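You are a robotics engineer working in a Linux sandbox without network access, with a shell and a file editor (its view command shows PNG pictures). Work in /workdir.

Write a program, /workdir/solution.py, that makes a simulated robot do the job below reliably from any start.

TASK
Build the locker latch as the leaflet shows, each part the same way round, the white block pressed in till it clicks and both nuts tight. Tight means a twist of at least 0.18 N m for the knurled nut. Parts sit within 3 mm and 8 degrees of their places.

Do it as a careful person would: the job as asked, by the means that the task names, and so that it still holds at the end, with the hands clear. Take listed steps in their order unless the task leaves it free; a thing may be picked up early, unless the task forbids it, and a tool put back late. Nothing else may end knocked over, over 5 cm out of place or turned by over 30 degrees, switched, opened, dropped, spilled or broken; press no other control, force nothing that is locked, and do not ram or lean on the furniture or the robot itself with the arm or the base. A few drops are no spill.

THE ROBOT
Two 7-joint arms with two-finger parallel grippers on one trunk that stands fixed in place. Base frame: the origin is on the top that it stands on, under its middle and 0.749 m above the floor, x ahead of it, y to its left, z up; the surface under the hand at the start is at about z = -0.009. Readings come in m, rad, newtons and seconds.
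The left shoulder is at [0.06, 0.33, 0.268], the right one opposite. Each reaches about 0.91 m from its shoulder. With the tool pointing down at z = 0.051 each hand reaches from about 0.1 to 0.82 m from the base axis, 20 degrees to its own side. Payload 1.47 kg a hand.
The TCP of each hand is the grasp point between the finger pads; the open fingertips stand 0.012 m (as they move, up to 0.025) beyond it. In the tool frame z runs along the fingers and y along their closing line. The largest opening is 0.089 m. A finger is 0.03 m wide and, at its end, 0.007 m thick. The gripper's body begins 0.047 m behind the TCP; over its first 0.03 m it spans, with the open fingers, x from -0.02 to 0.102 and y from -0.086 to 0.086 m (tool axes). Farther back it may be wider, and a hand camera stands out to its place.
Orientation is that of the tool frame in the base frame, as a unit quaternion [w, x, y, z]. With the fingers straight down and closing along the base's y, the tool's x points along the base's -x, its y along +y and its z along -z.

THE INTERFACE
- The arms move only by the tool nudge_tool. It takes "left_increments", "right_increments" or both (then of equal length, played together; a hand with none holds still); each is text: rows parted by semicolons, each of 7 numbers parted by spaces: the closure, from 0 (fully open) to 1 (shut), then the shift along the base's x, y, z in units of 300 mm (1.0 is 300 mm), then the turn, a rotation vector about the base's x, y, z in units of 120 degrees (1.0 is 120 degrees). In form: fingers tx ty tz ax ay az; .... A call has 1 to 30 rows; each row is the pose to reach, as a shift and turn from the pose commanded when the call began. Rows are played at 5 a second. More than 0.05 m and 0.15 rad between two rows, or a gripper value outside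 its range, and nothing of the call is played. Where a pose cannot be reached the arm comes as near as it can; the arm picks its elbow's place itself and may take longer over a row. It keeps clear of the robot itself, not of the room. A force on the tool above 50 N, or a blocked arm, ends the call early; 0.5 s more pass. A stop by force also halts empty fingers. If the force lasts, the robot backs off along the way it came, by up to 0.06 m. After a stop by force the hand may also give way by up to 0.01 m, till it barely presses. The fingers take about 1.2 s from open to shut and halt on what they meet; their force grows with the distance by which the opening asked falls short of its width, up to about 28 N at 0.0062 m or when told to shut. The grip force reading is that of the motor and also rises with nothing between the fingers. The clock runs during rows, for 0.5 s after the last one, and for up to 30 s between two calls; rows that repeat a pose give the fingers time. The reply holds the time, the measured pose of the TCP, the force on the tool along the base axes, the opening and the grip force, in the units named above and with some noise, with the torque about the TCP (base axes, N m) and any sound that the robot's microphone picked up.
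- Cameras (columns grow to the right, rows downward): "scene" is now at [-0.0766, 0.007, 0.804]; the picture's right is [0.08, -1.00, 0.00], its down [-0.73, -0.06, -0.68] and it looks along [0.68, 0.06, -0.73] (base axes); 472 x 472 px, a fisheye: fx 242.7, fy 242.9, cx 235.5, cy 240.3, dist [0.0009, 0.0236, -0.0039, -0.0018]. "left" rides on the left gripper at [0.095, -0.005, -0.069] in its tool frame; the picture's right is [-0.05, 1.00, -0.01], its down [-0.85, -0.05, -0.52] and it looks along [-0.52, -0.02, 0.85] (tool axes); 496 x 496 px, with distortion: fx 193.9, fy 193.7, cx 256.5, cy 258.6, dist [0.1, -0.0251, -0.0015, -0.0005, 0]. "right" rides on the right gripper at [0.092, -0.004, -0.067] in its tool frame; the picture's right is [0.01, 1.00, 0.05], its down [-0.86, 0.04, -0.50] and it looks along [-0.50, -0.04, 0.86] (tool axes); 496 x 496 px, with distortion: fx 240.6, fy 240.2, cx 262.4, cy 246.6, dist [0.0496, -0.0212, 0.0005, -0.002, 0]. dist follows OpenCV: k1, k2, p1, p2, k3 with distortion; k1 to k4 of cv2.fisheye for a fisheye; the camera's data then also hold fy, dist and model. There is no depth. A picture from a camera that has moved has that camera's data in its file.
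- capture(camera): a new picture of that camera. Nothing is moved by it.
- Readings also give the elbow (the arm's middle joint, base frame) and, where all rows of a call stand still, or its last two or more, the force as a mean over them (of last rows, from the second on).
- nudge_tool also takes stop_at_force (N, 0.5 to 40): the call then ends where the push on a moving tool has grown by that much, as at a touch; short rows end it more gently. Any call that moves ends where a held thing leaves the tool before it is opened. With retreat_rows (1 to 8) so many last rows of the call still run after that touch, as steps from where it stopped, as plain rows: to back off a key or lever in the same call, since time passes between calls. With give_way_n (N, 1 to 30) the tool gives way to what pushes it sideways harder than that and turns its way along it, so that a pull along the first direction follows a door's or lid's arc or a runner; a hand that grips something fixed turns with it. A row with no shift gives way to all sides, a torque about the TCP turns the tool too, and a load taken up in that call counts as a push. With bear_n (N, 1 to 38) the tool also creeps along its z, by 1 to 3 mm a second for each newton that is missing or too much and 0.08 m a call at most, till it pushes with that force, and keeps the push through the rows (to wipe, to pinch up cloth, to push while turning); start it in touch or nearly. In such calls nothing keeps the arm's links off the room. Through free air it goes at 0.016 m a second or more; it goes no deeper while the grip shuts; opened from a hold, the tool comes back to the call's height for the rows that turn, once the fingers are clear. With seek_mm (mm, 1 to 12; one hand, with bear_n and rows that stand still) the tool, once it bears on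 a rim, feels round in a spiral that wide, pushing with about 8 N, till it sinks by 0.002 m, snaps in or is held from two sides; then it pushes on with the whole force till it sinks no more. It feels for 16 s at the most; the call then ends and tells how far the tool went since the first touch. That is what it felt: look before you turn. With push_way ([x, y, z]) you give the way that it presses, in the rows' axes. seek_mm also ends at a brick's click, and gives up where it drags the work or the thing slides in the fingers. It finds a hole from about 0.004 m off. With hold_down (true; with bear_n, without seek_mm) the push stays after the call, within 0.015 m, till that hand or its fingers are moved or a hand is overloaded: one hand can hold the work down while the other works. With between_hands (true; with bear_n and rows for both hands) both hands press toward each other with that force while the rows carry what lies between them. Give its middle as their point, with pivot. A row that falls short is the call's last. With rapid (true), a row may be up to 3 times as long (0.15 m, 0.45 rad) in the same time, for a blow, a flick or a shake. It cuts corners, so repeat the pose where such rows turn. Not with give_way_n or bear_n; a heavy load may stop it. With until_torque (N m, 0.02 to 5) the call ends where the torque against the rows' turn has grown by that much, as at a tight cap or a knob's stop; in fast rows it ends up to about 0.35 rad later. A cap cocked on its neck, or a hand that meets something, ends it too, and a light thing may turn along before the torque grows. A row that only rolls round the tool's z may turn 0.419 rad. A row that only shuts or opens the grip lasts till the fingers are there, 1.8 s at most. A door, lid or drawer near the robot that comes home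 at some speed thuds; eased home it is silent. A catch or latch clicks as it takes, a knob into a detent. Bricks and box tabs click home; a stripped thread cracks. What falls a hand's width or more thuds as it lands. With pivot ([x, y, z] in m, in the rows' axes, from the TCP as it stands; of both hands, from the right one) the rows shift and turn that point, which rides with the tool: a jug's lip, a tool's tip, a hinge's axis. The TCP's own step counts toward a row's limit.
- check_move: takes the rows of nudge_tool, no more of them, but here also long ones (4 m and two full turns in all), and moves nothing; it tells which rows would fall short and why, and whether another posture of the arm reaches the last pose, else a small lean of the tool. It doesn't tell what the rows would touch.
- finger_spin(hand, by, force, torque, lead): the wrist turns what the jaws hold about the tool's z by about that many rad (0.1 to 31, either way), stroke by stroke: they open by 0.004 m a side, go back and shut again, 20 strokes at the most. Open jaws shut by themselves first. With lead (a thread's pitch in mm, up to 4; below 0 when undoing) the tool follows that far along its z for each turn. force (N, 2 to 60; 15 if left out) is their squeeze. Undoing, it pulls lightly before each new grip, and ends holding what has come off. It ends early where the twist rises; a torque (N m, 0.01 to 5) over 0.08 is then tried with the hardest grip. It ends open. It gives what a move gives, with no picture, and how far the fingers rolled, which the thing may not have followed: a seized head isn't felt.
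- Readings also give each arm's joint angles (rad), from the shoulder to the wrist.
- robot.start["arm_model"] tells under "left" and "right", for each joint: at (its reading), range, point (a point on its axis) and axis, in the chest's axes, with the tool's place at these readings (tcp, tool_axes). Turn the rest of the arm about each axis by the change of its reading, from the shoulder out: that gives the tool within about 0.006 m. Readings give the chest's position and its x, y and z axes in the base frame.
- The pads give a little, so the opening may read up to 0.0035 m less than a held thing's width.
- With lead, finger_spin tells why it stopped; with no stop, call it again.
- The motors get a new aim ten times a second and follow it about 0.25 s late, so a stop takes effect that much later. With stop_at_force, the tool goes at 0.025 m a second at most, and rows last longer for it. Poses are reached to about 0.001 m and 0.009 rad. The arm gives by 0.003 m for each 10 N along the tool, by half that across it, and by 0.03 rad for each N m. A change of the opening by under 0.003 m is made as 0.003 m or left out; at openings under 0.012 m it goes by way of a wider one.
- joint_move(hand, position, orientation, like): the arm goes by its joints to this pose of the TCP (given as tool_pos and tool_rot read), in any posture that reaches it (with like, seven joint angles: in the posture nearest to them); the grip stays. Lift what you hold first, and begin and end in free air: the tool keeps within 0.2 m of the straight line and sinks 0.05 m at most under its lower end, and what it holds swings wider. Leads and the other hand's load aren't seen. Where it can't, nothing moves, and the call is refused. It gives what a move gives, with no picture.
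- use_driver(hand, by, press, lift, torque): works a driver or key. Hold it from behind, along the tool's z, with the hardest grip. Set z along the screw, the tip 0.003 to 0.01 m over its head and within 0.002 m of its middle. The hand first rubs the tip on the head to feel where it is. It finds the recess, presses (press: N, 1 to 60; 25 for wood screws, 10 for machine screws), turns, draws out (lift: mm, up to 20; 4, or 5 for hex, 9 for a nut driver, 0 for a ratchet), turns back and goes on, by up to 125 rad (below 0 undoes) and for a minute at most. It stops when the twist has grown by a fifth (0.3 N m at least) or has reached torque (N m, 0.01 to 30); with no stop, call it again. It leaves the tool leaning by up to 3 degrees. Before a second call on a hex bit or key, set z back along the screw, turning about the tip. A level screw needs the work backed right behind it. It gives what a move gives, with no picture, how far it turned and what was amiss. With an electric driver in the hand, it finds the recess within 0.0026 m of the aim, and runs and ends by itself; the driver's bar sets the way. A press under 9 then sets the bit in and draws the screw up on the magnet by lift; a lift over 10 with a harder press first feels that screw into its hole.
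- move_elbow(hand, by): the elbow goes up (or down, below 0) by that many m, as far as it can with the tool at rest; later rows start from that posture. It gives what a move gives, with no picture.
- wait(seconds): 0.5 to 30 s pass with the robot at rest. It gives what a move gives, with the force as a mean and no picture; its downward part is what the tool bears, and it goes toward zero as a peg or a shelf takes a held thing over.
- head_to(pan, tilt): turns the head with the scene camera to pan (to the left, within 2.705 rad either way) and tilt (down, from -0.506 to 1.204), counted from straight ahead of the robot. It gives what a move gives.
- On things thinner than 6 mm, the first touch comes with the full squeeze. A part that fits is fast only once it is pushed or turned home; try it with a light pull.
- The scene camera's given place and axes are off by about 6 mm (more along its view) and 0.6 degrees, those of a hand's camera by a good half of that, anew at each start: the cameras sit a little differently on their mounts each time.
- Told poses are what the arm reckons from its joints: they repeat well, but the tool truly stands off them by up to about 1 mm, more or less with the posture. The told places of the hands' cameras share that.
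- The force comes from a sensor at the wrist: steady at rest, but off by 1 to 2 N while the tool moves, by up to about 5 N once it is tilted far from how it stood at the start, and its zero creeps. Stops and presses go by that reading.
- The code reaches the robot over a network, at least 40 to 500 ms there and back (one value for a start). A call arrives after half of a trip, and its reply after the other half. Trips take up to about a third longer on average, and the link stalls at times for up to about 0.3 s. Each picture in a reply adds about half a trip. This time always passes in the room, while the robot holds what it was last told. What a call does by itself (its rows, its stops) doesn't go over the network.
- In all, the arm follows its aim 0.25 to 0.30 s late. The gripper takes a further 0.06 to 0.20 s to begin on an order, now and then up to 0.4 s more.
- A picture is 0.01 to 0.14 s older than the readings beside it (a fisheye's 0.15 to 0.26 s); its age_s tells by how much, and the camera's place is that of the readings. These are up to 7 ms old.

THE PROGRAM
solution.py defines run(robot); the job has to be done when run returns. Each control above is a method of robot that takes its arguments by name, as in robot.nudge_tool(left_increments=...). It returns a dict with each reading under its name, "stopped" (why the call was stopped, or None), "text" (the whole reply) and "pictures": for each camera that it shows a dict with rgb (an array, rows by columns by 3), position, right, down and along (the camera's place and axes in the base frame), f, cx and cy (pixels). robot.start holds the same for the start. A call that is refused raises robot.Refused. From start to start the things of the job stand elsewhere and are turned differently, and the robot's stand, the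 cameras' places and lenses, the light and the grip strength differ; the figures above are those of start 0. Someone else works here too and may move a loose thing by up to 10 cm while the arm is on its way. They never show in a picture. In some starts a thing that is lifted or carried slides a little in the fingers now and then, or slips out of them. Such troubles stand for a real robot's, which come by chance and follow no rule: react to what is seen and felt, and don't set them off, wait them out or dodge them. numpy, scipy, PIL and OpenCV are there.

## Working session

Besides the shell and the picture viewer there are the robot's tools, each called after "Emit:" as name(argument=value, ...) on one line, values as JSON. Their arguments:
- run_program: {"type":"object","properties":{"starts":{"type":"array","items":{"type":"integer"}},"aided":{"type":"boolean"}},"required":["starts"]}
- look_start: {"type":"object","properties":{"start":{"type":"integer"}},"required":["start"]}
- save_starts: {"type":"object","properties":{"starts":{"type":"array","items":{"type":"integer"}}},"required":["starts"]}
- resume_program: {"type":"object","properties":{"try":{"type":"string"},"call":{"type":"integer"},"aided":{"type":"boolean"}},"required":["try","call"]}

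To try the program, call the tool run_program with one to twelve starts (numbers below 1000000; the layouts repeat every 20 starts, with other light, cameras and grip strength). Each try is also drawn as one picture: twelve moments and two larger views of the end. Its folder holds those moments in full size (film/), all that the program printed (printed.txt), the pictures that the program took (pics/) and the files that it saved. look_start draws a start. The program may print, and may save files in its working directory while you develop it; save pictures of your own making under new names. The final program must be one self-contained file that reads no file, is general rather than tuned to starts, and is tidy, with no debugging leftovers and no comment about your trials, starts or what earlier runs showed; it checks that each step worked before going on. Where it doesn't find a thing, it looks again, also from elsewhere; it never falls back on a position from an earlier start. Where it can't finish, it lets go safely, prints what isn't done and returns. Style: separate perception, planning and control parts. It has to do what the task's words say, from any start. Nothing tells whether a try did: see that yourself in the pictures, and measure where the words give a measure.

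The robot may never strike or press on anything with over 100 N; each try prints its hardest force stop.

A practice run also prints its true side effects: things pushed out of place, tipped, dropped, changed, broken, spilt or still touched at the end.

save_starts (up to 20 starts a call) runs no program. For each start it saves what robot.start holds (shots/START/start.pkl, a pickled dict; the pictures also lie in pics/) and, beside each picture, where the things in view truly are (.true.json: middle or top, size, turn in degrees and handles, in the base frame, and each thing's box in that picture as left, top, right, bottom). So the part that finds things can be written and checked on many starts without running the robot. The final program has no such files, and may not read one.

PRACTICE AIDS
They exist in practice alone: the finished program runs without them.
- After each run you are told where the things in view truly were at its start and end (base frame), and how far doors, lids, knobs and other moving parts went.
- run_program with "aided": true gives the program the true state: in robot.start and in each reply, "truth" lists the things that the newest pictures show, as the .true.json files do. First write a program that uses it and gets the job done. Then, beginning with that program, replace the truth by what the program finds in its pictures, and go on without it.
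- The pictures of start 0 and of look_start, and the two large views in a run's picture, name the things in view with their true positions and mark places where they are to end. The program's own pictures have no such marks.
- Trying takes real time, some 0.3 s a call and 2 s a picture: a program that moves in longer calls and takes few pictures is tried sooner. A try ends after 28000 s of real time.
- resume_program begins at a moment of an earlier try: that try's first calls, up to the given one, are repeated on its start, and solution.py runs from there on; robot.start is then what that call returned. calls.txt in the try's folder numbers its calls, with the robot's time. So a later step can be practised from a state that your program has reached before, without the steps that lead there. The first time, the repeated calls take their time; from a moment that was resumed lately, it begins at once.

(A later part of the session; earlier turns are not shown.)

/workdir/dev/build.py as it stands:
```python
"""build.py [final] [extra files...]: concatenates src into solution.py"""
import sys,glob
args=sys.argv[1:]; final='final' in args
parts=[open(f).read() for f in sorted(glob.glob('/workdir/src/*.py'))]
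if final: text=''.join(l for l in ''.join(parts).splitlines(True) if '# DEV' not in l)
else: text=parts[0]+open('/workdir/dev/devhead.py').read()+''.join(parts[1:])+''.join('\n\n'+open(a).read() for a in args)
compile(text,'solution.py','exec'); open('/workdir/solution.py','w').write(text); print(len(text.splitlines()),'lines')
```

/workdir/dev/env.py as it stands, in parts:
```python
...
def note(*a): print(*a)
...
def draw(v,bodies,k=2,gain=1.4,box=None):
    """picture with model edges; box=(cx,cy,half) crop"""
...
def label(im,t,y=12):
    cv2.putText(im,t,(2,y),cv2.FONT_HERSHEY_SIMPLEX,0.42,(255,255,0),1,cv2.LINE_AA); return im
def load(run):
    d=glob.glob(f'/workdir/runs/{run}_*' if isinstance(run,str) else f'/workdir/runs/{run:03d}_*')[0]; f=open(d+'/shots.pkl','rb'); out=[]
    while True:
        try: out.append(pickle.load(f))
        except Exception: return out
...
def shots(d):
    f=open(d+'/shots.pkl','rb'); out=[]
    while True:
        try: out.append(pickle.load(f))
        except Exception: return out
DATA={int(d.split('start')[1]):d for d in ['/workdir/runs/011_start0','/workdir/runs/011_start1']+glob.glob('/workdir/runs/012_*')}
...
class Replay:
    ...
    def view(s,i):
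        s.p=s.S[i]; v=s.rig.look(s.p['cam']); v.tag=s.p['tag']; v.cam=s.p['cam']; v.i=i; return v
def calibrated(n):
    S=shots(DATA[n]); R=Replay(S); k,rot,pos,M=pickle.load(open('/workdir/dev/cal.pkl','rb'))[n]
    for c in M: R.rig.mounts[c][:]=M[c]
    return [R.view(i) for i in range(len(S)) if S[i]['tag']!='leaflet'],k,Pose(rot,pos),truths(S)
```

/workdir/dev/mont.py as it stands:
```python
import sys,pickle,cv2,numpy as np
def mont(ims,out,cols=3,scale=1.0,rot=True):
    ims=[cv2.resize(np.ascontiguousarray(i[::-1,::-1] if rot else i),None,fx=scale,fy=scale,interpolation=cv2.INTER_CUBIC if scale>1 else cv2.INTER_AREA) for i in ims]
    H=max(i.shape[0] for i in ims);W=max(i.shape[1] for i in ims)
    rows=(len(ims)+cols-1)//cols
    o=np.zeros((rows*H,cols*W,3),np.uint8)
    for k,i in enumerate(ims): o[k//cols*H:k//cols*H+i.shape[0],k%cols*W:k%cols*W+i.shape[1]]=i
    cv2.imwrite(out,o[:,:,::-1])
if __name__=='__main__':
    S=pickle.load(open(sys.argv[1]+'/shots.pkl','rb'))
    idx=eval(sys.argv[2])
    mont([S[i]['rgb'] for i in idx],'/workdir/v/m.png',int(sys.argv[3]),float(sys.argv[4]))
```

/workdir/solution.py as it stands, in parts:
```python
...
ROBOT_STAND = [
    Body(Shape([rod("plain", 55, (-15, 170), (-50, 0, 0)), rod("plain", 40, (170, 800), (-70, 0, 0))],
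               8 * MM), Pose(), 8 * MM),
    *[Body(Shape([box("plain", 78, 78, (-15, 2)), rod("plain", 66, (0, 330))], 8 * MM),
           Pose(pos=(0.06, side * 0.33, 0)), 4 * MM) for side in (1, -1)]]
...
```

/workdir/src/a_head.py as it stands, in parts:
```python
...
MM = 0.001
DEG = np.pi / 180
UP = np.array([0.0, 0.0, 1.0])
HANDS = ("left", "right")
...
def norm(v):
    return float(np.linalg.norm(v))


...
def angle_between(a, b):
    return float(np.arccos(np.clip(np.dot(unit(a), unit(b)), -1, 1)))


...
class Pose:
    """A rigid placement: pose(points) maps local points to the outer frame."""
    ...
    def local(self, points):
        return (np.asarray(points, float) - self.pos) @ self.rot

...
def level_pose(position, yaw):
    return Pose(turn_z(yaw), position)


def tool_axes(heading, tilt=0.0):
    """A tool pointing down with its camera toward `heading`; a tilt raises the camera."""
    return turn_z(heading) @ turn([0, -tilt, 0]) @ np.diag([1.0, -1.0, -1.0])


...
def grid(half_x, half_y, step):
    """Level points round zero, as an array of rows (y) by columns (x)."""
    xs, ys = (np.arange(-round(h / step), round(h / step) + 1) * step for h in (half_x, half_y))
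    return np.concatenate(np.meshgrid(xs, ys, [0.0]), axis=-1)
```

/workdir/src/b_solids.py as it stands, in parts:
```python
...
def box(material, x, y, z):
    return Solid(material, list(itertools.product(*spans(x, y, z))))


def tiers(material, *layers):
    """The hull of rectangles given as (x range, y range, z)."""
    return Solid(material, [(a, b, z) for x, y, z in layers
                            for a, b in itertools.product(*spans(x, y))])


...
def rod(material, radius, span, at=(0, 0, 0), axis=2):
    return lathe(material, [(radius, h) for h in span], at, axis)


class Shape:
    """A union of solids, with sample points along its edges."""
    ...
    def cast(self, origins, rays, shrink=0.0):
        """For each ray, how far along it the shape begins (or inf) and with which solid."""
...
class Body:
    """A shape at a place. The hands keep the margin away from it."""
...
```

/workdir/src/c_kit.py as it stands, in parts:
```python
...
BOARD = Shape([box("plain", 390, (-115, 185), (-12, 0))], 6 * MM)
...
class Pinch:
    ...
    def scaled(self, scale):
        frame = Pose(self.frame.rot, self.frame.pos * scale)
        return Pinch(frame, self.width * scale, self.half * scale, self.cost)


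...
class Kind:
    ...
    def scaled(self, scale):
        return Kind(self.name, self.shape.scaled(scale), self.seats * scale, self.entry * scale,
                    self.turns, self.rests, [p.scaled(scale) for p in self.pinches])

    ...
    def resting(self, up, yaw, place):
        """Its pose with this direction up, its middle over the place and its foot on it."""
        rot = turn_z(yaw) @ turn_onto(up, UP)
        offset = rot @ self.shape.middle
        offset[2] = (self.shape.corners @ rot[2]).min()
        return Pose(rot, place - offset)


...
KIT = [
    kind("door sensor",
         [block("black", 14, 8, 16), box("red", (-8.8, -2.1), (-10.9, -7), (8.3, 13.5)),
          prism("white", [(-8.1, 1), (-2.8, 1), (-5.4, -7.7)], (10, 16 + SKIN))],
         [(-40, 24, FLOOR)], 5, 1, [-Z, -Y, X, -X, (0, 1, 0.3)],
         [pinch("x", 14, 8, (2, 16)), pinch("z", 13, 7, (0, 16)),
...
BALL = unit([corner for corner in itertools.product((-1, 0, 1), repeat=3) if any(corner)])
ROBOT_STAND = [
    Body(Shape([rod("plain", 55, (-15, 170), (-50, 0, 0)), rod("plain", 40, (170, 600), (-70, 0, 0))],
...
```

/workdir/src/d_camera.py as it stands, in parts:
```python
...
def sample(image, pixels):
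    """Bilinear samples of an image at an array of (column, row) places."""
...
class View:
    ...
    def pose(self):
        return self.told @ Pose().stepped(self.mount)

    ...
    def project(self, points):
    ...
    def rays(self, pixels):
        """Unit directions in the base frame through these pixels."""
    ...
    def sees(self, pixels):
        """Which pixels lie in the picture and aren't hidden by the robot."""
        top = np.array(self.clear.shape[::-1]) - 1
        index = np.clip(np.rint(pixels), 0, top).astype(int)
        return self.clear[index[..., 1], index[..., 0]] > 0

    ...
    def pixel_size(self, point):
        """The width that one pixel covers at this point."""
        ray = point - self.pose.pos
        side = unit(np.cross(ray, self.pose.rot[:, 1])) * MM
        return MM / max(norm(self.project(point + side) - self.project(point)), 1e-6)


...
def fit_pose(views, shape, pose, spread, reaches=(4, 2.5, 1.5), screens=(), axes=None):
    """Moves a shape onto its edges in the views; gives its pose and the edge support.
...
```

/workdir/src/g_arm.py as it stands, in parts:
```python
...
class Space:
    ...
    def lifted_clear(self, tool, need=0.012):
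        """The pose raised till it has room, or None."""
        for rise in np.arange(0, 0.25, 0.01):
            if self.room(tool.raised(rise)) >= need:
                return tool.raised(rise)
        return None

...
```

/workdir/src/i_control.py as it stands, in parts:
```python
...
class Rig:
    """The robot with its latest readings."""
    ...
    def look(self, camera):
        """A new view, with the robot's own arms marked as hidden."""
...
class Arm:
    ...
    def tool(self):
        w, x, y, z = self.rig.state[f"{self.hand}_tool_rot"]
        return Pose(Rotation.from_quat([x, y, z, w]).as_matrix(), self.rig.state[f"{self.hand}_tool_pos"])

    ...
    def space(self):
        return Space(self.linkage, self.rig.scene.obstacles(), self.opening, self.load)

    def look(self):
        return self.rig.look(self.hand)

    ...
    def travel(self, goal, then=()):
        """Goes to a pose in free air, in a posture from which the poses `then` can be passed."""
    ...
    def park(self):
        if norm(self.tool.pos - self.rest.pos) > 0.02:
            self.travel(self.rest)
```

View /workdir/v/a.png

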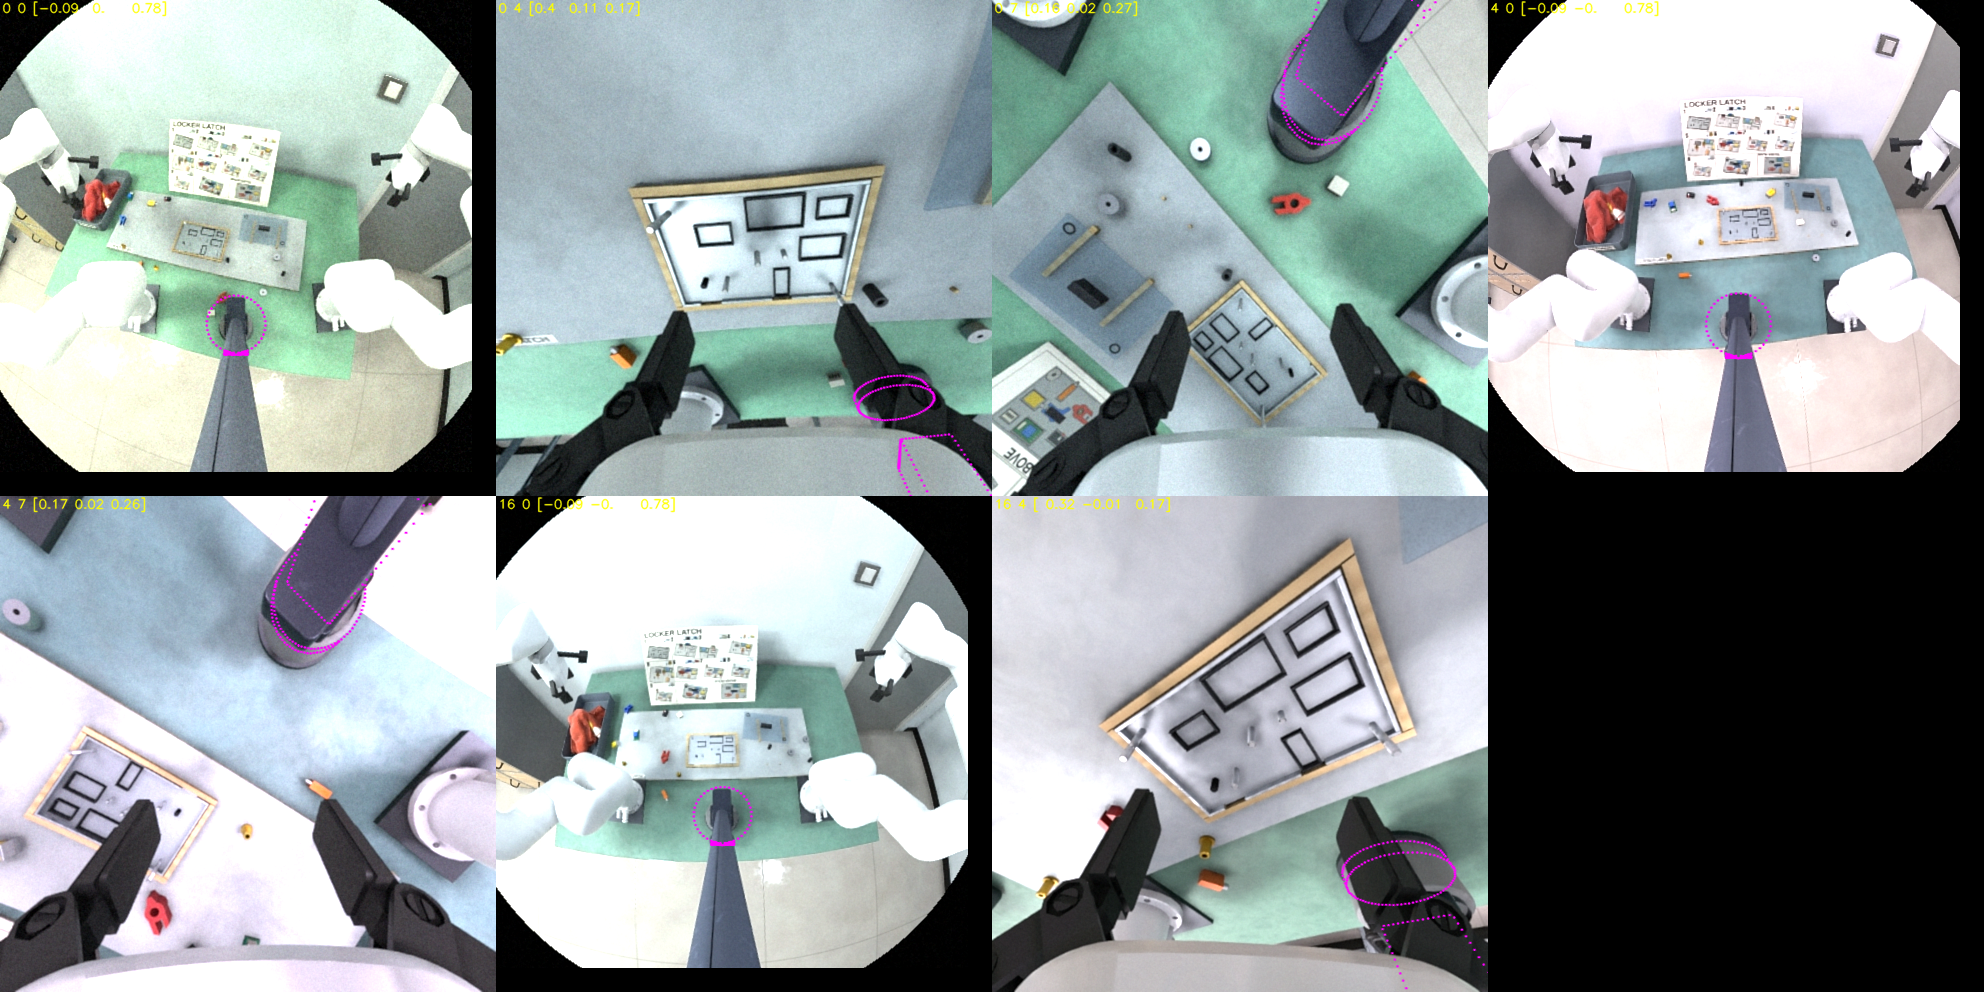

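```bash
cd /workdir && cat > dev/ex5.py <<'E'
class FakeScene:
    def __init__(s,truth):
        T={t['name']:t for t in truth}; s.T=T
        L=T['leaflet']; z=L['foot_top_z'][0]
        leaf=Body(Shape([tiers('plain',(210,(-97,97),0),(210,(50,97),265))],8*MM),level_pose([*L['centre'][:2],z],L['yaw']*DEG),0.01)
        s.bodies=[leaf,*ROBOT_STAND,Body(Shape([box('plain',900,900,(-50,55))],0.2),Pose(pos=(0,0,z)))]
    def obstacles(s): return s.bodies
def run(robot):
    scene=FakeScene(robot.start['truth']); rig=Rig(robot,scene)
    for arm in sorted(rig.arms,key=lambda a:norm(a.tool.pos-a.rest.pos)): arm.park()
    for arm in rig.arms:
        s=arm.side
        for p,h,t in (((0.25,0.0,0.13),0,-30),((0.25,0.0,0.25),0,-40),((0.2,-0.12*s,0.13),-35*s,-25),((0.18,0.12*s,0.2),50*s,-20),((0.3,-0.2*s,0.16),30*s,-30)):
            try: arm.travel(arm.space.lifted_clear(Pose(tool_axes(h*DEG,t*DEG),p))); arm.look()
            except Setback as e: note('SETBACK',p,e)
        arm.park()
E
python3 dev/build.py dev/ex5.py
```

```text
1199 lines
```

Emit:
run_program(starts=[4], aided=true)

```text
start 4: the program ran to its end; ended at 50 s after 38 calls; force stops 0; side effects: none; picture: runs/013_start4/film.png
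truly, at the start (base frame, m): brass bush middle [0.212, 0.22, 0.012], turned -149.0 degrees; brass bush middle [0.263, 0.122, 0.012], turned 89.0 degrees; latch claw middle [0.42, 0.093, 0.009], turned -120.0 degrees; latch pawl middle [0.414, 0.318, 0.009], turned 90.0 degrees; solenoid middle [0.455, -0.112, 0.013], turned 136.0 degrees; door sensor middle [0.441, 0.172, 0.011], turned -103.0 degrees; door ejector middle [0.153, 0.162, 0.0], turned 5.0 degrees; relay circuit middle [0.399, 0.233, 0.012], turned -158.0 degrees; spacer middle [0.495, -0.006, 0.014], turned -110.0 degrees; spacer middle [0.295, -0.37, 0.014], turned -160.0 degrees; latch cover middle [0.443, -0.243, 0.022], turned 86.0 degrees; terminal block middle [0.338, -0.203, 0.01], turned -76.0 degrees; knurled nut middle [0.212, -0.245, -0.001], turned -155.0 degrees; knurled nut middle [0.336, -0.326, 0.011], turned 83.0 degrees; leaflet middle [0.629, -0.008, 0.124], turned -86.0 degrees; latch case middle [0.33, -0.025, 0.023], turned -84.0 degrees
truly, at the end (base frame, m): latch claw middle [0.42, 0.093, 0.009], turned -120.0 degrees; latch pawl middle [0.414, 0.318, 0.009], turned 90.0 degrees; solenoid middle [0.455, -0.112, 0.013], turned 136.0 degrees; door ejector middle [0.153, 0.162, 0.0], turned 5.0 degrees; relay circuit middle [0.399, 0.233, 0.012], turned -158.0 degrees; spacer middle [0.295, -0.37, 0.014], turned -160.0 degrees; latch cover middle [0.443, -0.243, 0.022], turned 86.0 degrees; terminal block middle [0.338, -0.203, 0.01], turned -76.0 degrees; knurled nut middle [0.212, -0.245, -0.001], turned -155.0 degrees; knurled nut middle [0.336, -0.326, 0.011], turned 83.0 degrees; red t-shirt middle [0.365, 0.49, 0.028], its own corners (two of the hem, then the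 upper outer ends) [[0.298, 0.489, -0.003], [0.359, 0.489, -0.003], [0.409, 0.404, -0.003], [0.302, 0.546, -0.003]], the middle of its top edge [0.47, 0.478, -0.003], 19% lying open; returns basket middle [0.375, 0.483, 0.024], turned -84.0 degrees
```

```bash
cd /workdir && cat > /tmp/a.py <<'E'
exec(open('/workdir/dev/env.py').read())
ims=[]
pole=Body(Shape([rod("plain", 52, (-9, 20), (-5, 0, 0)), box("plain",(-50,40),33,(20,130)), rod("plain", 22, (130, 500), (-70, 0, 0))],4*MM),Pose())
S=shots('/workdir/runs/013_start4'); R=Replay(S); k,rot,pos,M=pickle.load(open('/workdir/dev/cal.pkl','rb'))[4]
for c in M: R.rig.mounts[c][:]=M[c]
for i in range(len(S)): v=R.view(i); ims.append(label(draw(v,[pole],1,1.8),f'{v.i} {v.pose.pos.round(2)}'))
mont(ims,'/workdir/v/a.png',4,1.0,False)
E
python3 /tmp/a.py; cat runs/013_start4/log.txt
```

```text
(no output)
```

View /workdir/v/a.png

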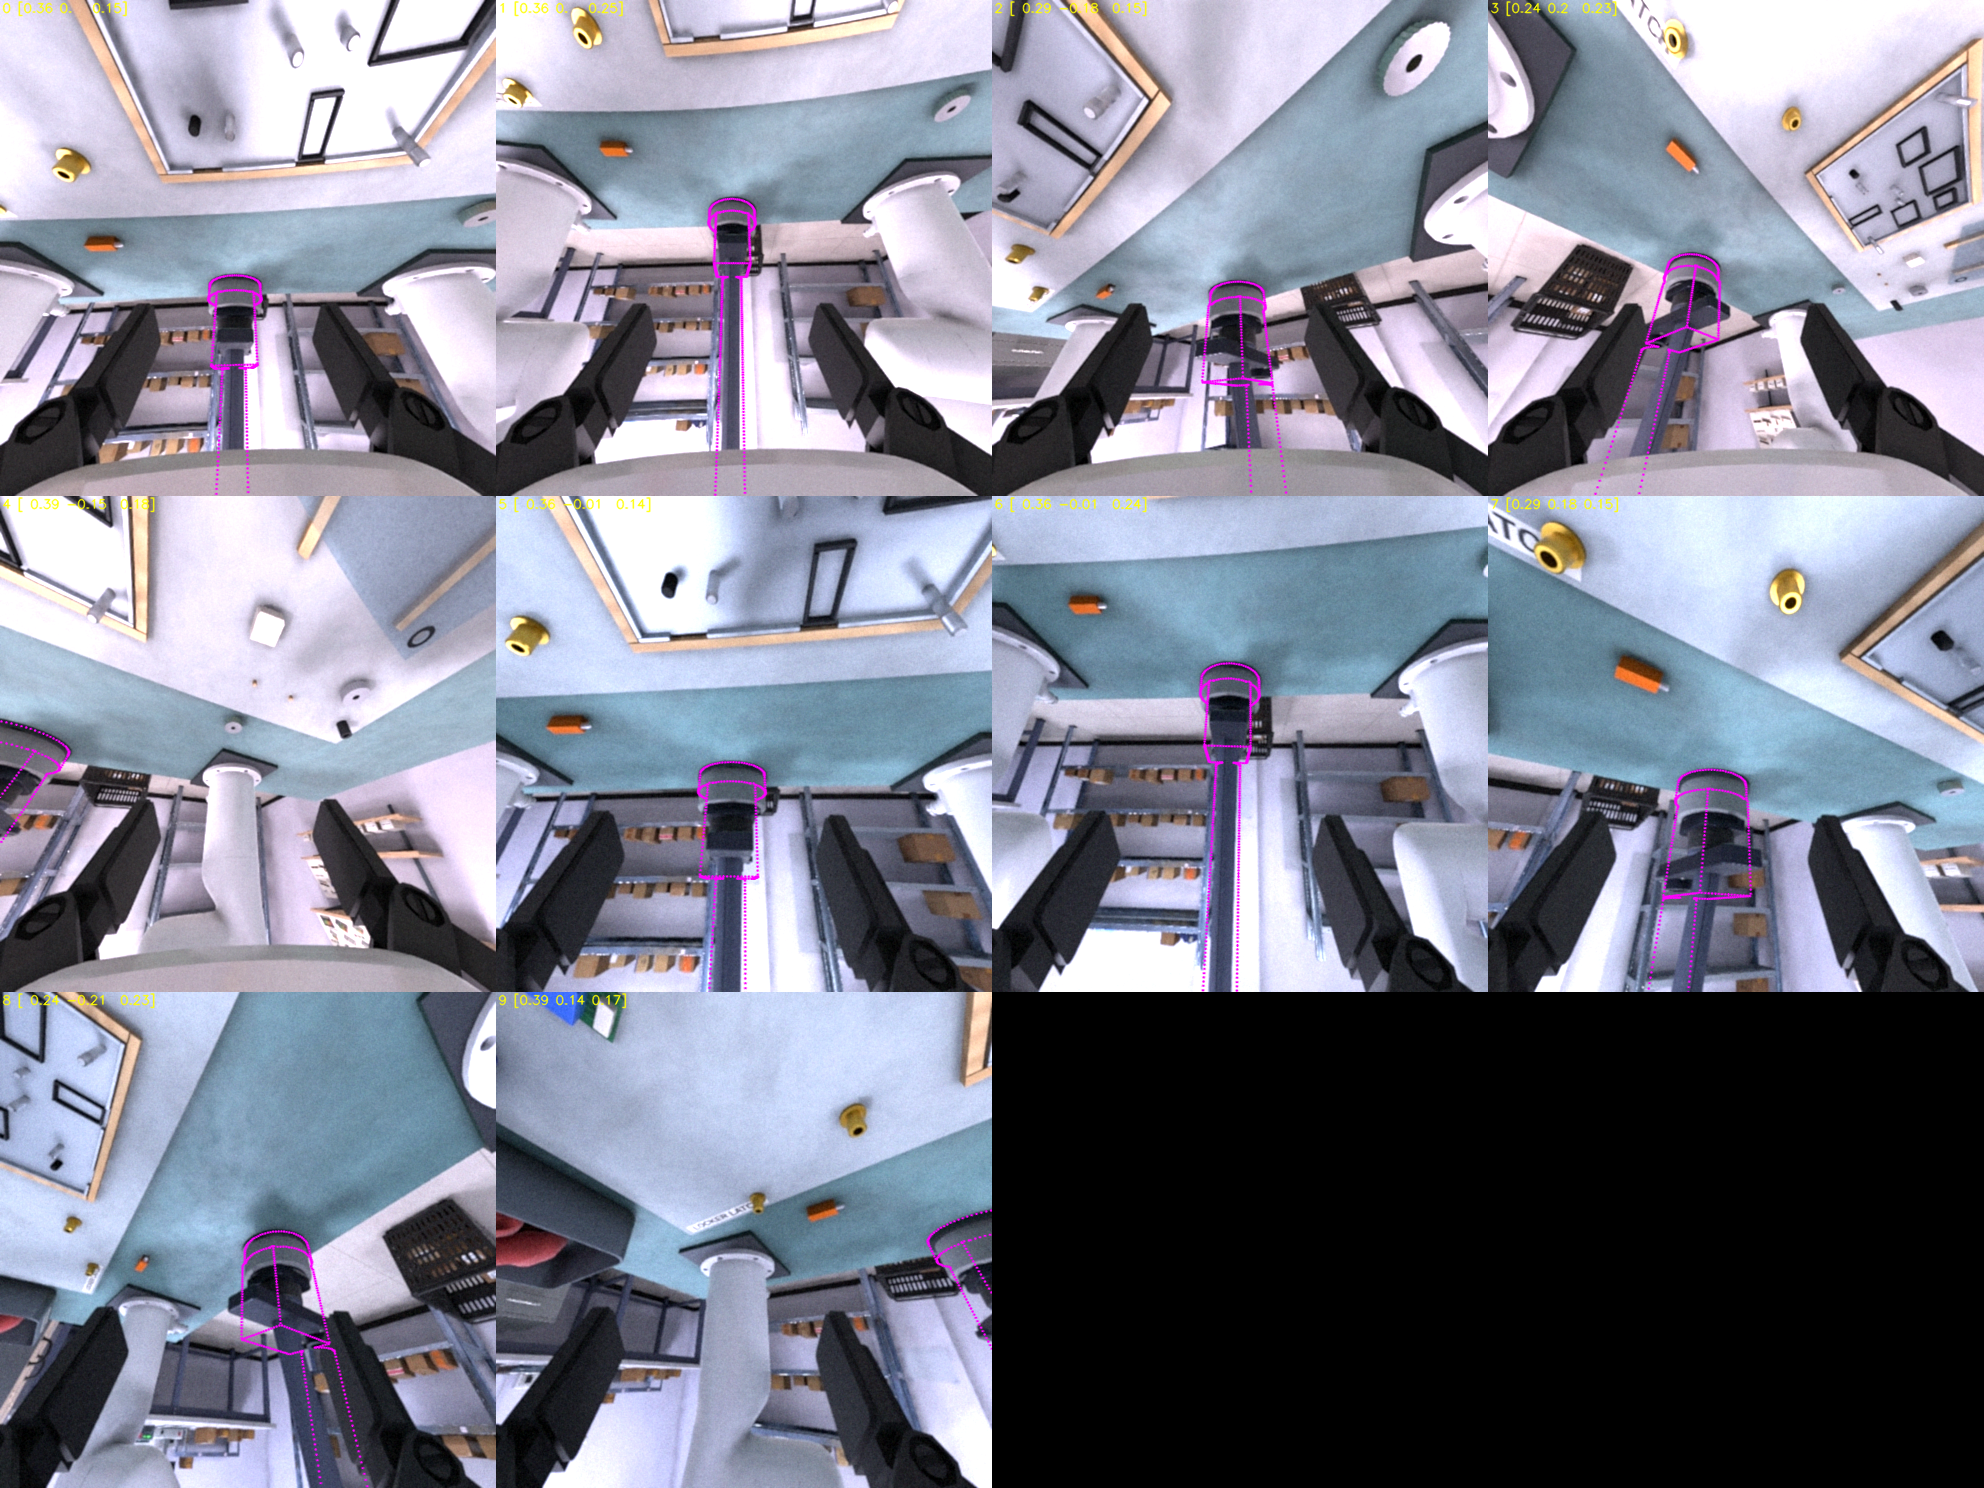

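```bash
cd /workdir && cat > /tmp/a.py <<'E'
exec(open('/workdir/dev/env.py').read())
ims=[]
pole=Body(Shape([rod("plain", 51, (-15, 55)), tiers("plain",((-45,40),32,55),((-90,52),27,82),((-90,52),27,112)), tiers("plain", ((-45,0),20,112), ((-85,-40),20,600))],5*MM),Pose())
S=shots('/workdir/runs/013_start4'); R=Replay(S); k,rot,pos,M=pickle.load(open('/workdir/dev/cal.pkl','rb'))[4]
for c in M: R.rig.mounts[c][:]=M[c]
for i in (2,3,5,7,8): v=R.view(i); c=v.project(np.array([-0.02,0,0.14])); ims.append(label(draw(v,[pole],600,2.2,(c[0],c[1],130)),f'{v.i} {v.pose.pos.round(2)}'))
V,k,C,T=calibrated(0); ims.append(draw(V[7],[pole],600,2.2,(350,120,130)))
mont(ims,'/workdir/v/a.png',3,1.0,False)
E
python3 /tmp/a.py
```

```text
(no output)
```

View /workdir/v/a.png

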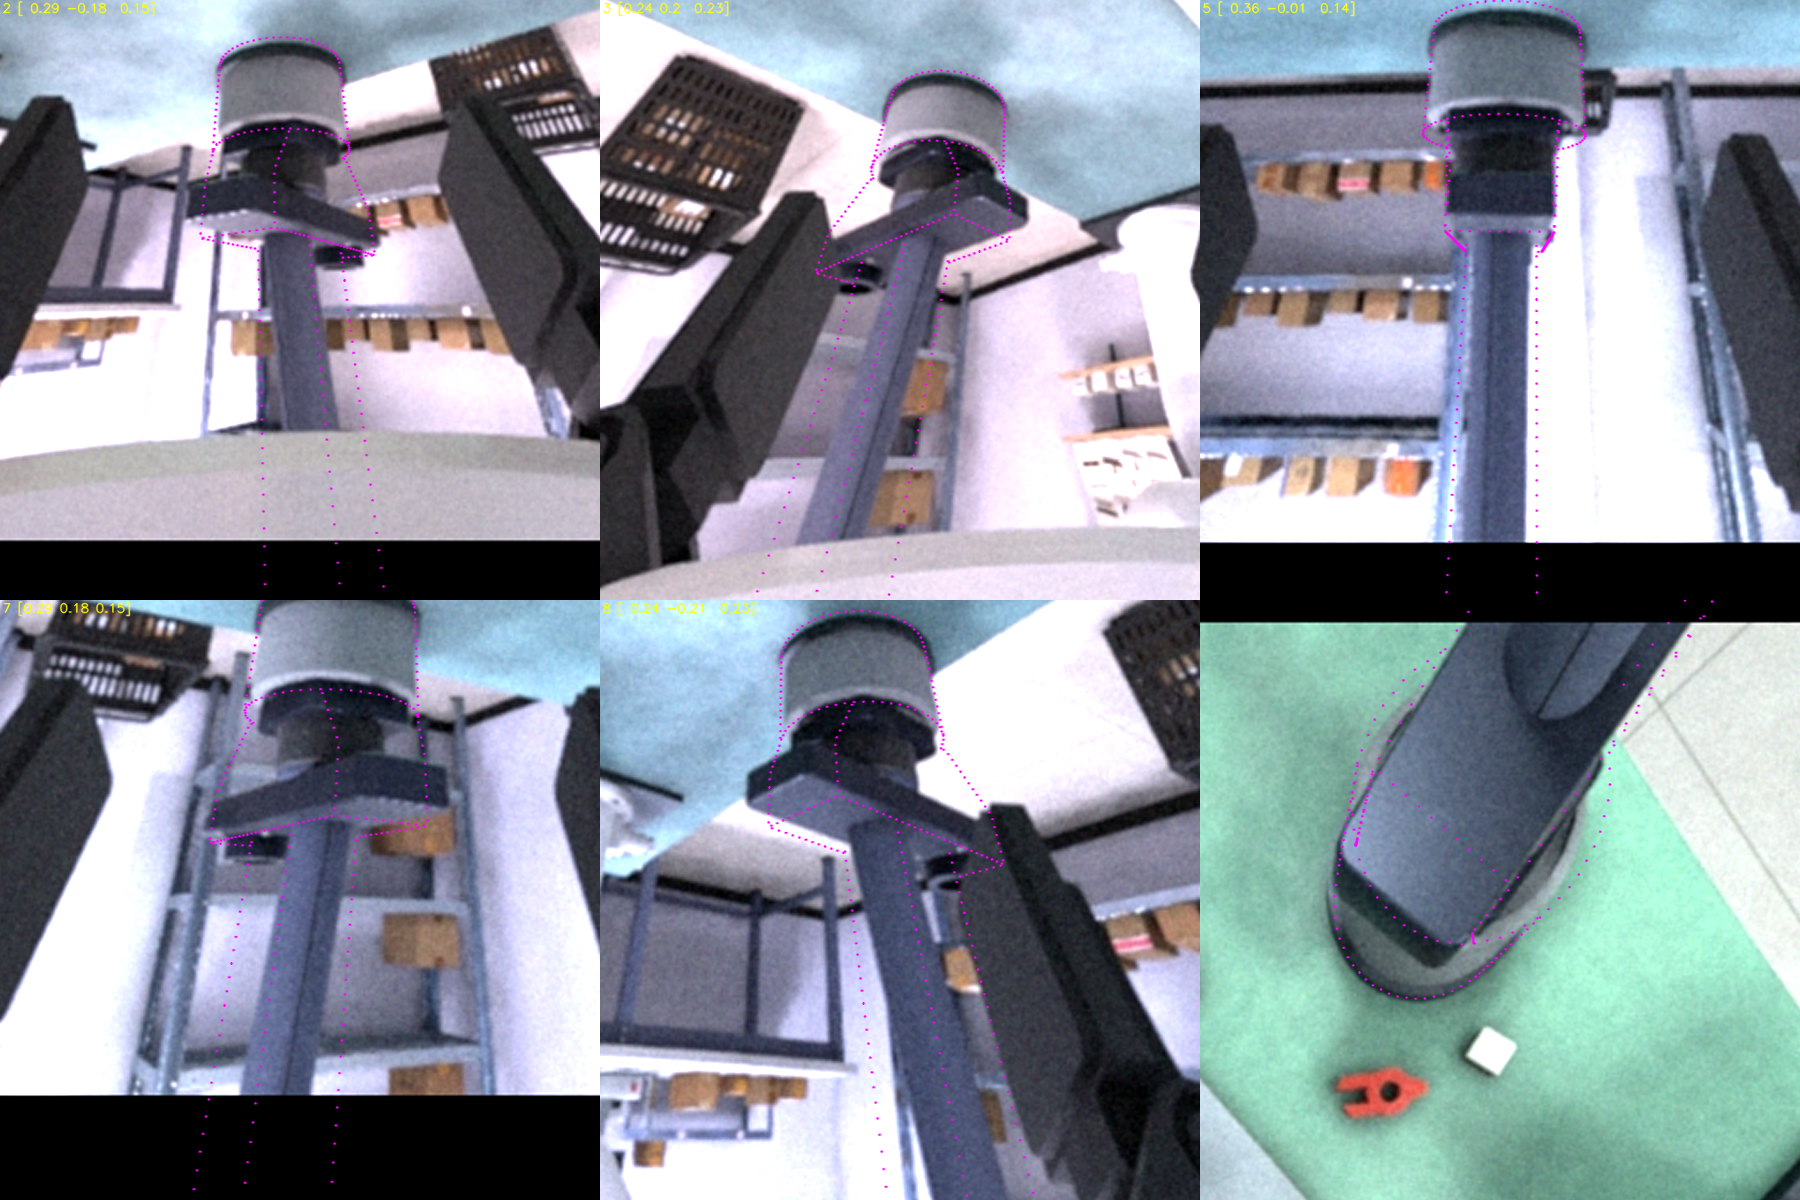

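```bash
cd /workdir && python3 - <<'E'
p='src/c_kit.py'; s=open(p).read()
i=s.index("ROBOT_STAND = [")
s=s[:i]+'''MAST = Shape([rod("plain", 51, (-15, 55)),
              tiers("plain", ((-45, 42), 34, 55), ((-90, 61), 27, 80), ((-90, 61), 27, 108)),
              tiers("plain", ((-45, 6), 20, 108), ((-90, -30), 20, 700))], 8 * MM)
ARM_FOOT = Shape([box("plain", 78, 78, (-15, 2)), rod("plain", 66, (0, 330))], 8 * MM)
ROBOT_STAND = [Body(MAST, Pose(), 5 * MM),
               *[Body(ARM_FOOT, Pose(pos=(0.06, side * 0.33, 0)), 3 * MM) for side in (1, -1)]]
'''
open(p,'w').write(s)
E
cat > dev/t_truth.py <<'E'
exec(open('/workdir/dev/env.py').read())
def note(*a): pass
OUT={}
for n in sorted(DATA):
    V,k,C,T=calibrated(n); kit={q.name:q.scaled(k) for q in KIT}; res=[]
    B,s=fit_pose(V[1:],BOARD.scaled(k),C,[.002,.002,.001,0,0,.01])
    for t in T:
        if t['name'] not in kit: continue
        q=kit[t['name']]; c=np.array(t['centre']); foot=np.r_[c[:2],t['foot_top_z'][0]]
        W=sorted([v for v in V[1:] if v.sees(v.project(c+0.02*BALL)).mean()>0.9],key=lambda v:v.pixel_size(c))[:4]
        if not W: print(n,t['name'],'unseen'); continue
        cands=[q.resting(UP,t['yaw']*DEG,foot)] if t['tilt']<5 else [q.resting(u,y*DEG,foot) for u in q.rests for y in range(0,360,15) if abs(angle_between(u,UP)/DEG-t['tilt'])<50]
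        sp=[.002,.002,.001,.02,.02,.1] if t['tilt']<5 or t['tilt']>70 else [.003,.003,.003,.4,.4,.1]
        P,s=max((fit_pose(W,q.shape,p,sp) for p in cands),key=lambda r:r[1])
        res.append((t['name'],P.rot,P.pos,t['tilt']))
        if t['tilt']>4 or s<0.5: print(n,t['name'],t['tilt'],round(s,2),len(W),(P(q.shape.middle)-c)*1000,round(angle_between(P.rot[:,2],UP)/DEG))
    OUT[n]=(B.rot,B.pos,res)
pickle.dump(OUT,open('/workdir/dev/true.pkl','wb'))
E
python3 dev/t_truth.py
```

```text
0 terminal block 90 0.72 4 [-0.88 -0.58 -0.66] 91
1 door ejector 90 0.66 4 [-1.    0.66 -0.29] 90
1 terminal block 90 0.58 4 [-0.11  0.46  0.04] 89
2 spacer 90 0.84 3 [-1.14  0.36 -1.21] 90
2 terminal block 90 0.67 4 [-1.84 -0.46 -0.73] 90
3 terminal block 90 0.74 4 [ 0.14 -0.32  0.17] 90
4 terminal block 90 0.63 4 [-0.59 -0.84  0.72] 90
5 terminal block 90 0.88 1 [ 0.63 -0.04  0.22] 90
5 knurled nut 48 0.43 2 [ 1.94 -0.81 -0.23] 97
8 terminal block 90 0.8 4 [-1.03 -0.23  0.84] 90
10 terminal block 90 0.77 3 [ 0.73 -0.14  0.04] 90
11 brass bush 99 0.59 1 [-0.07  0.81 -5.74] 102
11 terminal block 90 0.59 4 [0.26 0.73 0.35] 90
13 terminal block 90 0.61 3 [-1.18 -0.35  0.47] 90
14 door ejector 90 0.61 2 [-0.12 -0.07  0.  ] 90
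14 relay circuit 22 0.52 2 [-0.13 -0.27 -4.61] 14
14 terminal block 90 0.71 4 [ 0.14  0.39 -0.21] 90
16 latch pawl 17 0.57 4 [ 0.03 -1.12 -4.9 ] 9
16 solenoid 37 0.42 3 [-0.58 -5.05 -9.51] 11
16 terminal block 90 0.7 4 [ 1.63 -0.82 -0.09] 90
17 terminal block 90 0.69 2 [-0.5   0.14 -0.1 ] 90
18 terminal block 90 0.69 4 [0.11 0.5  0.17] 89
18 knurled nut 27 0.47 1 [-1.69 -0.39 -5.9 ] 2
```

```bash
cd /workdir && cat >> dev/env.py <<'E'
def true_parts(n,k):
    br,bp,res=pickle.load(open('/workdir/dev/true.pkl','rb'))[n]; kit={q.name:q.scaled(k) for q in KIT}
    return Pose(br,bp),[(kit[a],Pose(r,p),t) for a,r,p,t in res]
E
cat > /tmp/a.py <<'E'
exec(open('/workdir/dev/env.py').read())
from collections import defaultdict
ST=defaultdict(list); ims=defaultdict(list)
for n in sorted(DATA):
    V,k,C,T=calibrated(n); B,P=true_parts(n,k); V=V[1:]
    bp=B(grid(.35,.13,.005).reshape(-1,3)+[0,.033,0]); tp=B(grid(.2,.04,.005).reshape(-1,3)+[0,-.16,-.012])
    white={}
    for cam in HANDS:
        per=[];pt=[]
        for v in V:
            if v.cam==cam:
                px=v.project(bp); ok=v.sees(px)
                if ok.sum()>300: per.append(np.median(sample(v.colours,px[ok]),0))
                px=v.project(tp); ok=v.sees(px)
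                if ok.sum()>100: pt.append(np.median(sample(v.colours,px[ok]),0))
        white[cam]=np.median(per,0); print(n,cam,white[cam],np.std(per,0),'table',np.median(pt,0)-white[cam])
    for q,p,t in P:
        if 5<t<80: continue
        b=Body(q.shape,p)
        for v in V:
            px=v.project(b.corners)
            if not v.sees(px).all() or v.pixel_size(b.middle)>1.5*MM: continue
            lo,hi=px.min(0).astype(int)-2,px.max(0).astype(int)+3
            g=np.stack(np.meshgrid(np.arange(lo[0],hi[0]),np.arange(lo[1],hi[1])),-1)
            d,s=q.shape.cast(p.local(v.pose.pos),v.rays(g).reshape(-1,3)@p.rot); m=np.where(np.isfinite(d),q.shape.materials[s],'').reshape(g.shape[:2])
            col=sample(v.colours,g)-white[v.cam]
            for mat in set(q.shape.materials):
                e=ndimage.binary_erosion(m==mat)
                if e.sum()>0: c=col[e]; ST[(mat,q.name)].append(c[np.random.randint(len(c),size=30)])
for key in sorted(ST):
    a=np.vstack(ST[key]); print('%-7s %-15s'%key,len(ST[key]),*[np.percentile(a[:,j],[2,15,50,85,98]) for j in range(3)])
E
python3 /tmp/a.py
```

```text
0 left [ 4.65 -0.09 -0.09] [0.06 0.   0.  ] table [-0.1  -0.2   0.05]
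0 right [ 4.57 -0.07 -0.1 ] [0.06 0.   0.  ] table [-0.09 -0.2   0.06]
1 left [ 4.78 -0.05 -0.08] [0.08 0.   0.  ] table [-0.25 -0.24  0.09]
1 right [ 4.61 -0.11 -0.12] [0.07 0.   0.  ] table [-0.2  -0.25  0.09]
2 left [ 4.93 -0.04 -0.03] [0.08 0.   0.  ] table [-0.44 -0.17 -0.04]
2 right [ 4.82 -0.05 -0.01] [0.06 0.   0.  ] table [-0.28 -0.18 -0.05]
3 left [ 4.7  -0.12 -0.07] [0.1 0.  0. ] table [-0.4  -0.15 -0.05]
3 right [ 4.71 -0.16 -0.08] [0.07 0.   0.  ] table [-0.35 -0.13 -0.04]
4 left [ 4.89  0.03 -0.08] [0.07 0.   0.  ] table [-0.28 -0.14 -0.06]
4 right [ 4.79 -0.06 -0.16] [0.05 0.   0.  ] table [-0.28 -0.16 -0.06]
5 left [ 4.69 -0.06 -0.04] [0.04 0.   0.  ] table [-0.31 -0.19  0.06]
5 right [ 4.56 -0.07 -0.07] [0.07 0.   0.  ] table [-0.27 -0.22  0.05]
8 left [4.6  0.02 0.07] [0.08 0.   0.  ] table [-0.09 -0.18  0.01]
8 right [ 4.56 -0.13 -0.13] [0.06 0.   0.  ] table [-0.22 -0.21  0.03]
10 left [ 4.81 -0.14 -0.07] [0.07 0.   0.  ] table [-0.28 -0.16 -0.06]
10 right [ 4.74  0.   -0.07] [0.05 0.   0.  ] table [-0.26 -0.16 -0.06]
11 left [ 4.86 -0.   -0.02] [0.1 0.  0. ] table [-0.54 -0.18  0.07]
11 right [ 4.92  0.02 -0.07] [0.07 0.   0.  ] table [-0.37 -0.17  0.07]
13 left [ 4.64 -0.06  0.04] [0.07 0.   0.  ] table [-0.18 -0.15  0.05]
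13 right [4.52 0.02 0.03] [0.07 0.   0.  ] table [-0.09 -0.17  0.06]
14 left [ 4.56 -0.11 -0.04] [0.06 0.   0.  ] table [-0.24 -0.19  0.03]
14 right [ 4.57 -0.03 -0.05] [0.07 0.   0.  ] table [-0.24 -0.22  0.04]
16 left [ 4.81 -0.   -0.04] [0.11 0.   0.  ] table [-0.38 -0.16  0.02]
16 right [ 4.71 -0.14 -0.06] [0.07 0.   0.  ] table [-0.34 -0.15  0.02]
17 left [ 4.72 -0.06 -0.01] [0.07 0.   0.  ] table [-0.2  -0.2  -0.03]
17 right [ 4.54 -0.06 -0.03] [0.07 0.   0.  ] table [-0.11 -0.17 -0.03]
18 left [ 4.81 -0.05 -0.12] [0.09 0.   0.  ] table [-0.25 -0.21 -0.01]
18 right [ 4.53 -0.08 -0.06] [0.08 0.   0.  ] table [-0.16 -0.23 -0.01]
black   door sensor     71 [-1.59 -1.37 -0.92 -0.61 -0.33] [-0.06 -0.02  0.01  0.03  0.17] [-0.06 -0.04 -0.01  0.01  0.09]
black   latch cover     23 [-1.46 -1.13 -0.88 -0.67 -0.46] [-0.06 -0.03  0.    0.03  0.06] [-0.07 -0.05 -0.02  0.    0.05]
black   spacer          141 [-1.76 -1.49 -1.16 -0.78 -0.49] [-0.19 -0.07 -0.    0.02  0.07] [-0.06 -0.03 -0.    0.03  0.09]
black   terminal block  16 [-1.38 -1.15 -0.9  -0.44 -0.2 ] [-0.04 -0.01  0.02  0.04  0.07] [0.05 0.06 0.08 0.1  0.12]
blue    latch pawl      60 [-1.48 -1.05 -0.43 -0.17  0.05] [-0.56 -0.42 -0.27 -0.16 -0.08] [-0.93 -0.79 -0.62 -0.46 -0.29]
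blue    relay circuit   57 [-1.2  -0.94 -0.41 -0.15  0.13] [-0.75 -0.58 -0.45 -0.27 -0.09] [-0.95 -0.82 -0.66 -0.5  -0.28]
brass   brass bush      172 [-1.18 -0.91 -0.58 -0.17  0.32] [0.02 0.14 0.21 0.28 0.36] [0.32 0.55 0.79 1.08 1.44]
glass   latch cover     23 [-0.57 -0.35 -0.19 -0.07  0.12] [-0.1  -0.08 -0.06 -0.03  0.1 ] [-0.1  -0.09 -0.07 -0.03  0.2 ]
green   relay circuit   57 [-1.35 -1.07 -0.74 -0.36  0.15] [-1.07 -0.68 -0.37 -0.16 -0.03] [-0.35 -0.14  0.02  0.08  0.12]
hole    brass bush      153 [-2.02 -1.76 -1.23 -0.63 -0.13] [0.11 0.19 0.27 0.37 0.47] [0.38 0.57 0.82 0.99 1.13]
hole    knurled nut     96 [-1.62 -1.34 -0.9  -0.52 -0.16] [-0.08 -0.03  0.01  0.04  0.08] [-0.07 -0.03  0.    0.03  0.09]
hole    latch cover     23 [-1.11 -0.88 -0.75 -0.56 -0.46] [-0.1  -0.07 -0.05 -0.03  0.02] [-0.11 -0.09 -0.07 -0.04  0.04]
hole    spacer          134 [-2.21 -1.98 -1.68 -1.28 -0.94] [-0.08 -0.03  0.01  0.05  0.11] [-0.08 -0.04 -0.01  0.03  0.1 ]
orange  door ejector    48 [-1.25 -0.87 -0.25  0.1   0.27] [0.25 0.4  0.49 0.57 0.68] [0.31 0.47 0.7  0.94 1.29]
plain   latch claw      72 [-1.91 -1.74 -1.45 -1.12 -0.74] [0.08 0.37 0.81 1.08 1.27] [0.06 0.2  0.44 0.68 0.89]
plain   latch cover     23 [-0.66 -0.38 -0.25 -0.12  0.01] [-0.08 -0.05 -0.01  0.01  0.07] [-0.08 -0.05 -0.02  0.    0.16]
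plain   latch pawl      60 [-1.8  -1.58 -1.22 -0.89 -0.64] [-0.82 -0.46 -0.22 -0.07 -0.  ] [-1.15 -0.95 -0.67 -0.33 -0.07]
red     door sensor     45 [-1.36 -1.04 -0.68 -0.45 -0.14] [0.32 0.39 0.57 0.8  0.92] [0.15 0.19 0.31 0.47 0.66]
red     latch claw      72 [-1.52 -1.1  -0.6  -0.37 -0.09] [0.41 0.62 0.8  0.94 1.08] [0.2  0.3  0.45 0.66 0.82]
steel   door ejector    47 [-0.79 -0.41 -0.12  0.21  0.5 ] [-0.15 -0.01  0.03  0.09  0.21] [-0.02  0.    0.03  0.09  0.23]
steel   knurled nut     109 [-0.91 -0.51 -0.09  0.4   0.73] [-0.19 -0.01  0.01  0.03  0.05] [-0.03 -0.01  0.01  0.02  0.07]
steel   solenoid        77 [-0.77 -0.55 -0.27  0.09  0.42] [-0.02 -0.01  0.01  0.04  0.1 ] [-0.02 -0.01  0.01  0.08  0.26]
white   door sensor     60 [0.02 0.16 0.3  0.44 0.64] [0.01 0.01 0.03 0.04 0.06] [0.   0.02 0.03 0.05 0.06]
white   relay circuit   56 [-0.71 -0.29  0.18  0.36  0.48] [-0.12 -0.    0.03  0.05  0.06] [-0.09  0.05  0.08  0.09  0.11]
white   terminal block  70 [-0.74 -0.36  0.24  0.38  0.49] [-0.01  0.03  0.04  0.06  0.08] [0.05 0.07 0.09 0.1  0.13]
yellow  solenoid        77 [-0.8  -0.51 -0.21 -0.01  0.21] [0.1  0.14 0.19 0.24 0.29] [0.48 0.76 1.12 1.47 1.84]
```

```bash
cd /workdir && cat > /tmp/a.py <<'E'
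exec(open('/workdir/dev/env.py').read())
ims=[]
for n in (0,3,4,13,14,16):
    V,k,C,T=calibrated(n); B,P=true_parts(n,k); V=V[1:]
    g=B((grid(.15,.15,.0005)+[.25,.035,.007])*k); acc=[]
    for v in V:
        px=v.project(g); ok=v.sees(px)&(np.linalg.norm(g-v.pose.pos,axis=2)<0.36); c=sample(v.rgb,px); c[~ok]=np.nan; 
        if ok.mean()>0.1: acc.append(c/np.nanmedian(c,(0,1))*150)
    im=np.nan_to_num(np.nanmean(acc,0)).clip(0,255).astype(np.uint8)
    for j in range(0,601,100): im[::4,j]=(255,0,0); im[(j+30)%600,::4]=(255,0,0)
    ims.append(label(im[::-1].copy(),f'{n} x100..400 y -115..185'))
mont(ims,'/workdir/v/a.png',3,1.0,False)
E
python3 /tmp/a.py 2>/dev/null
```

```text
(no output)
```

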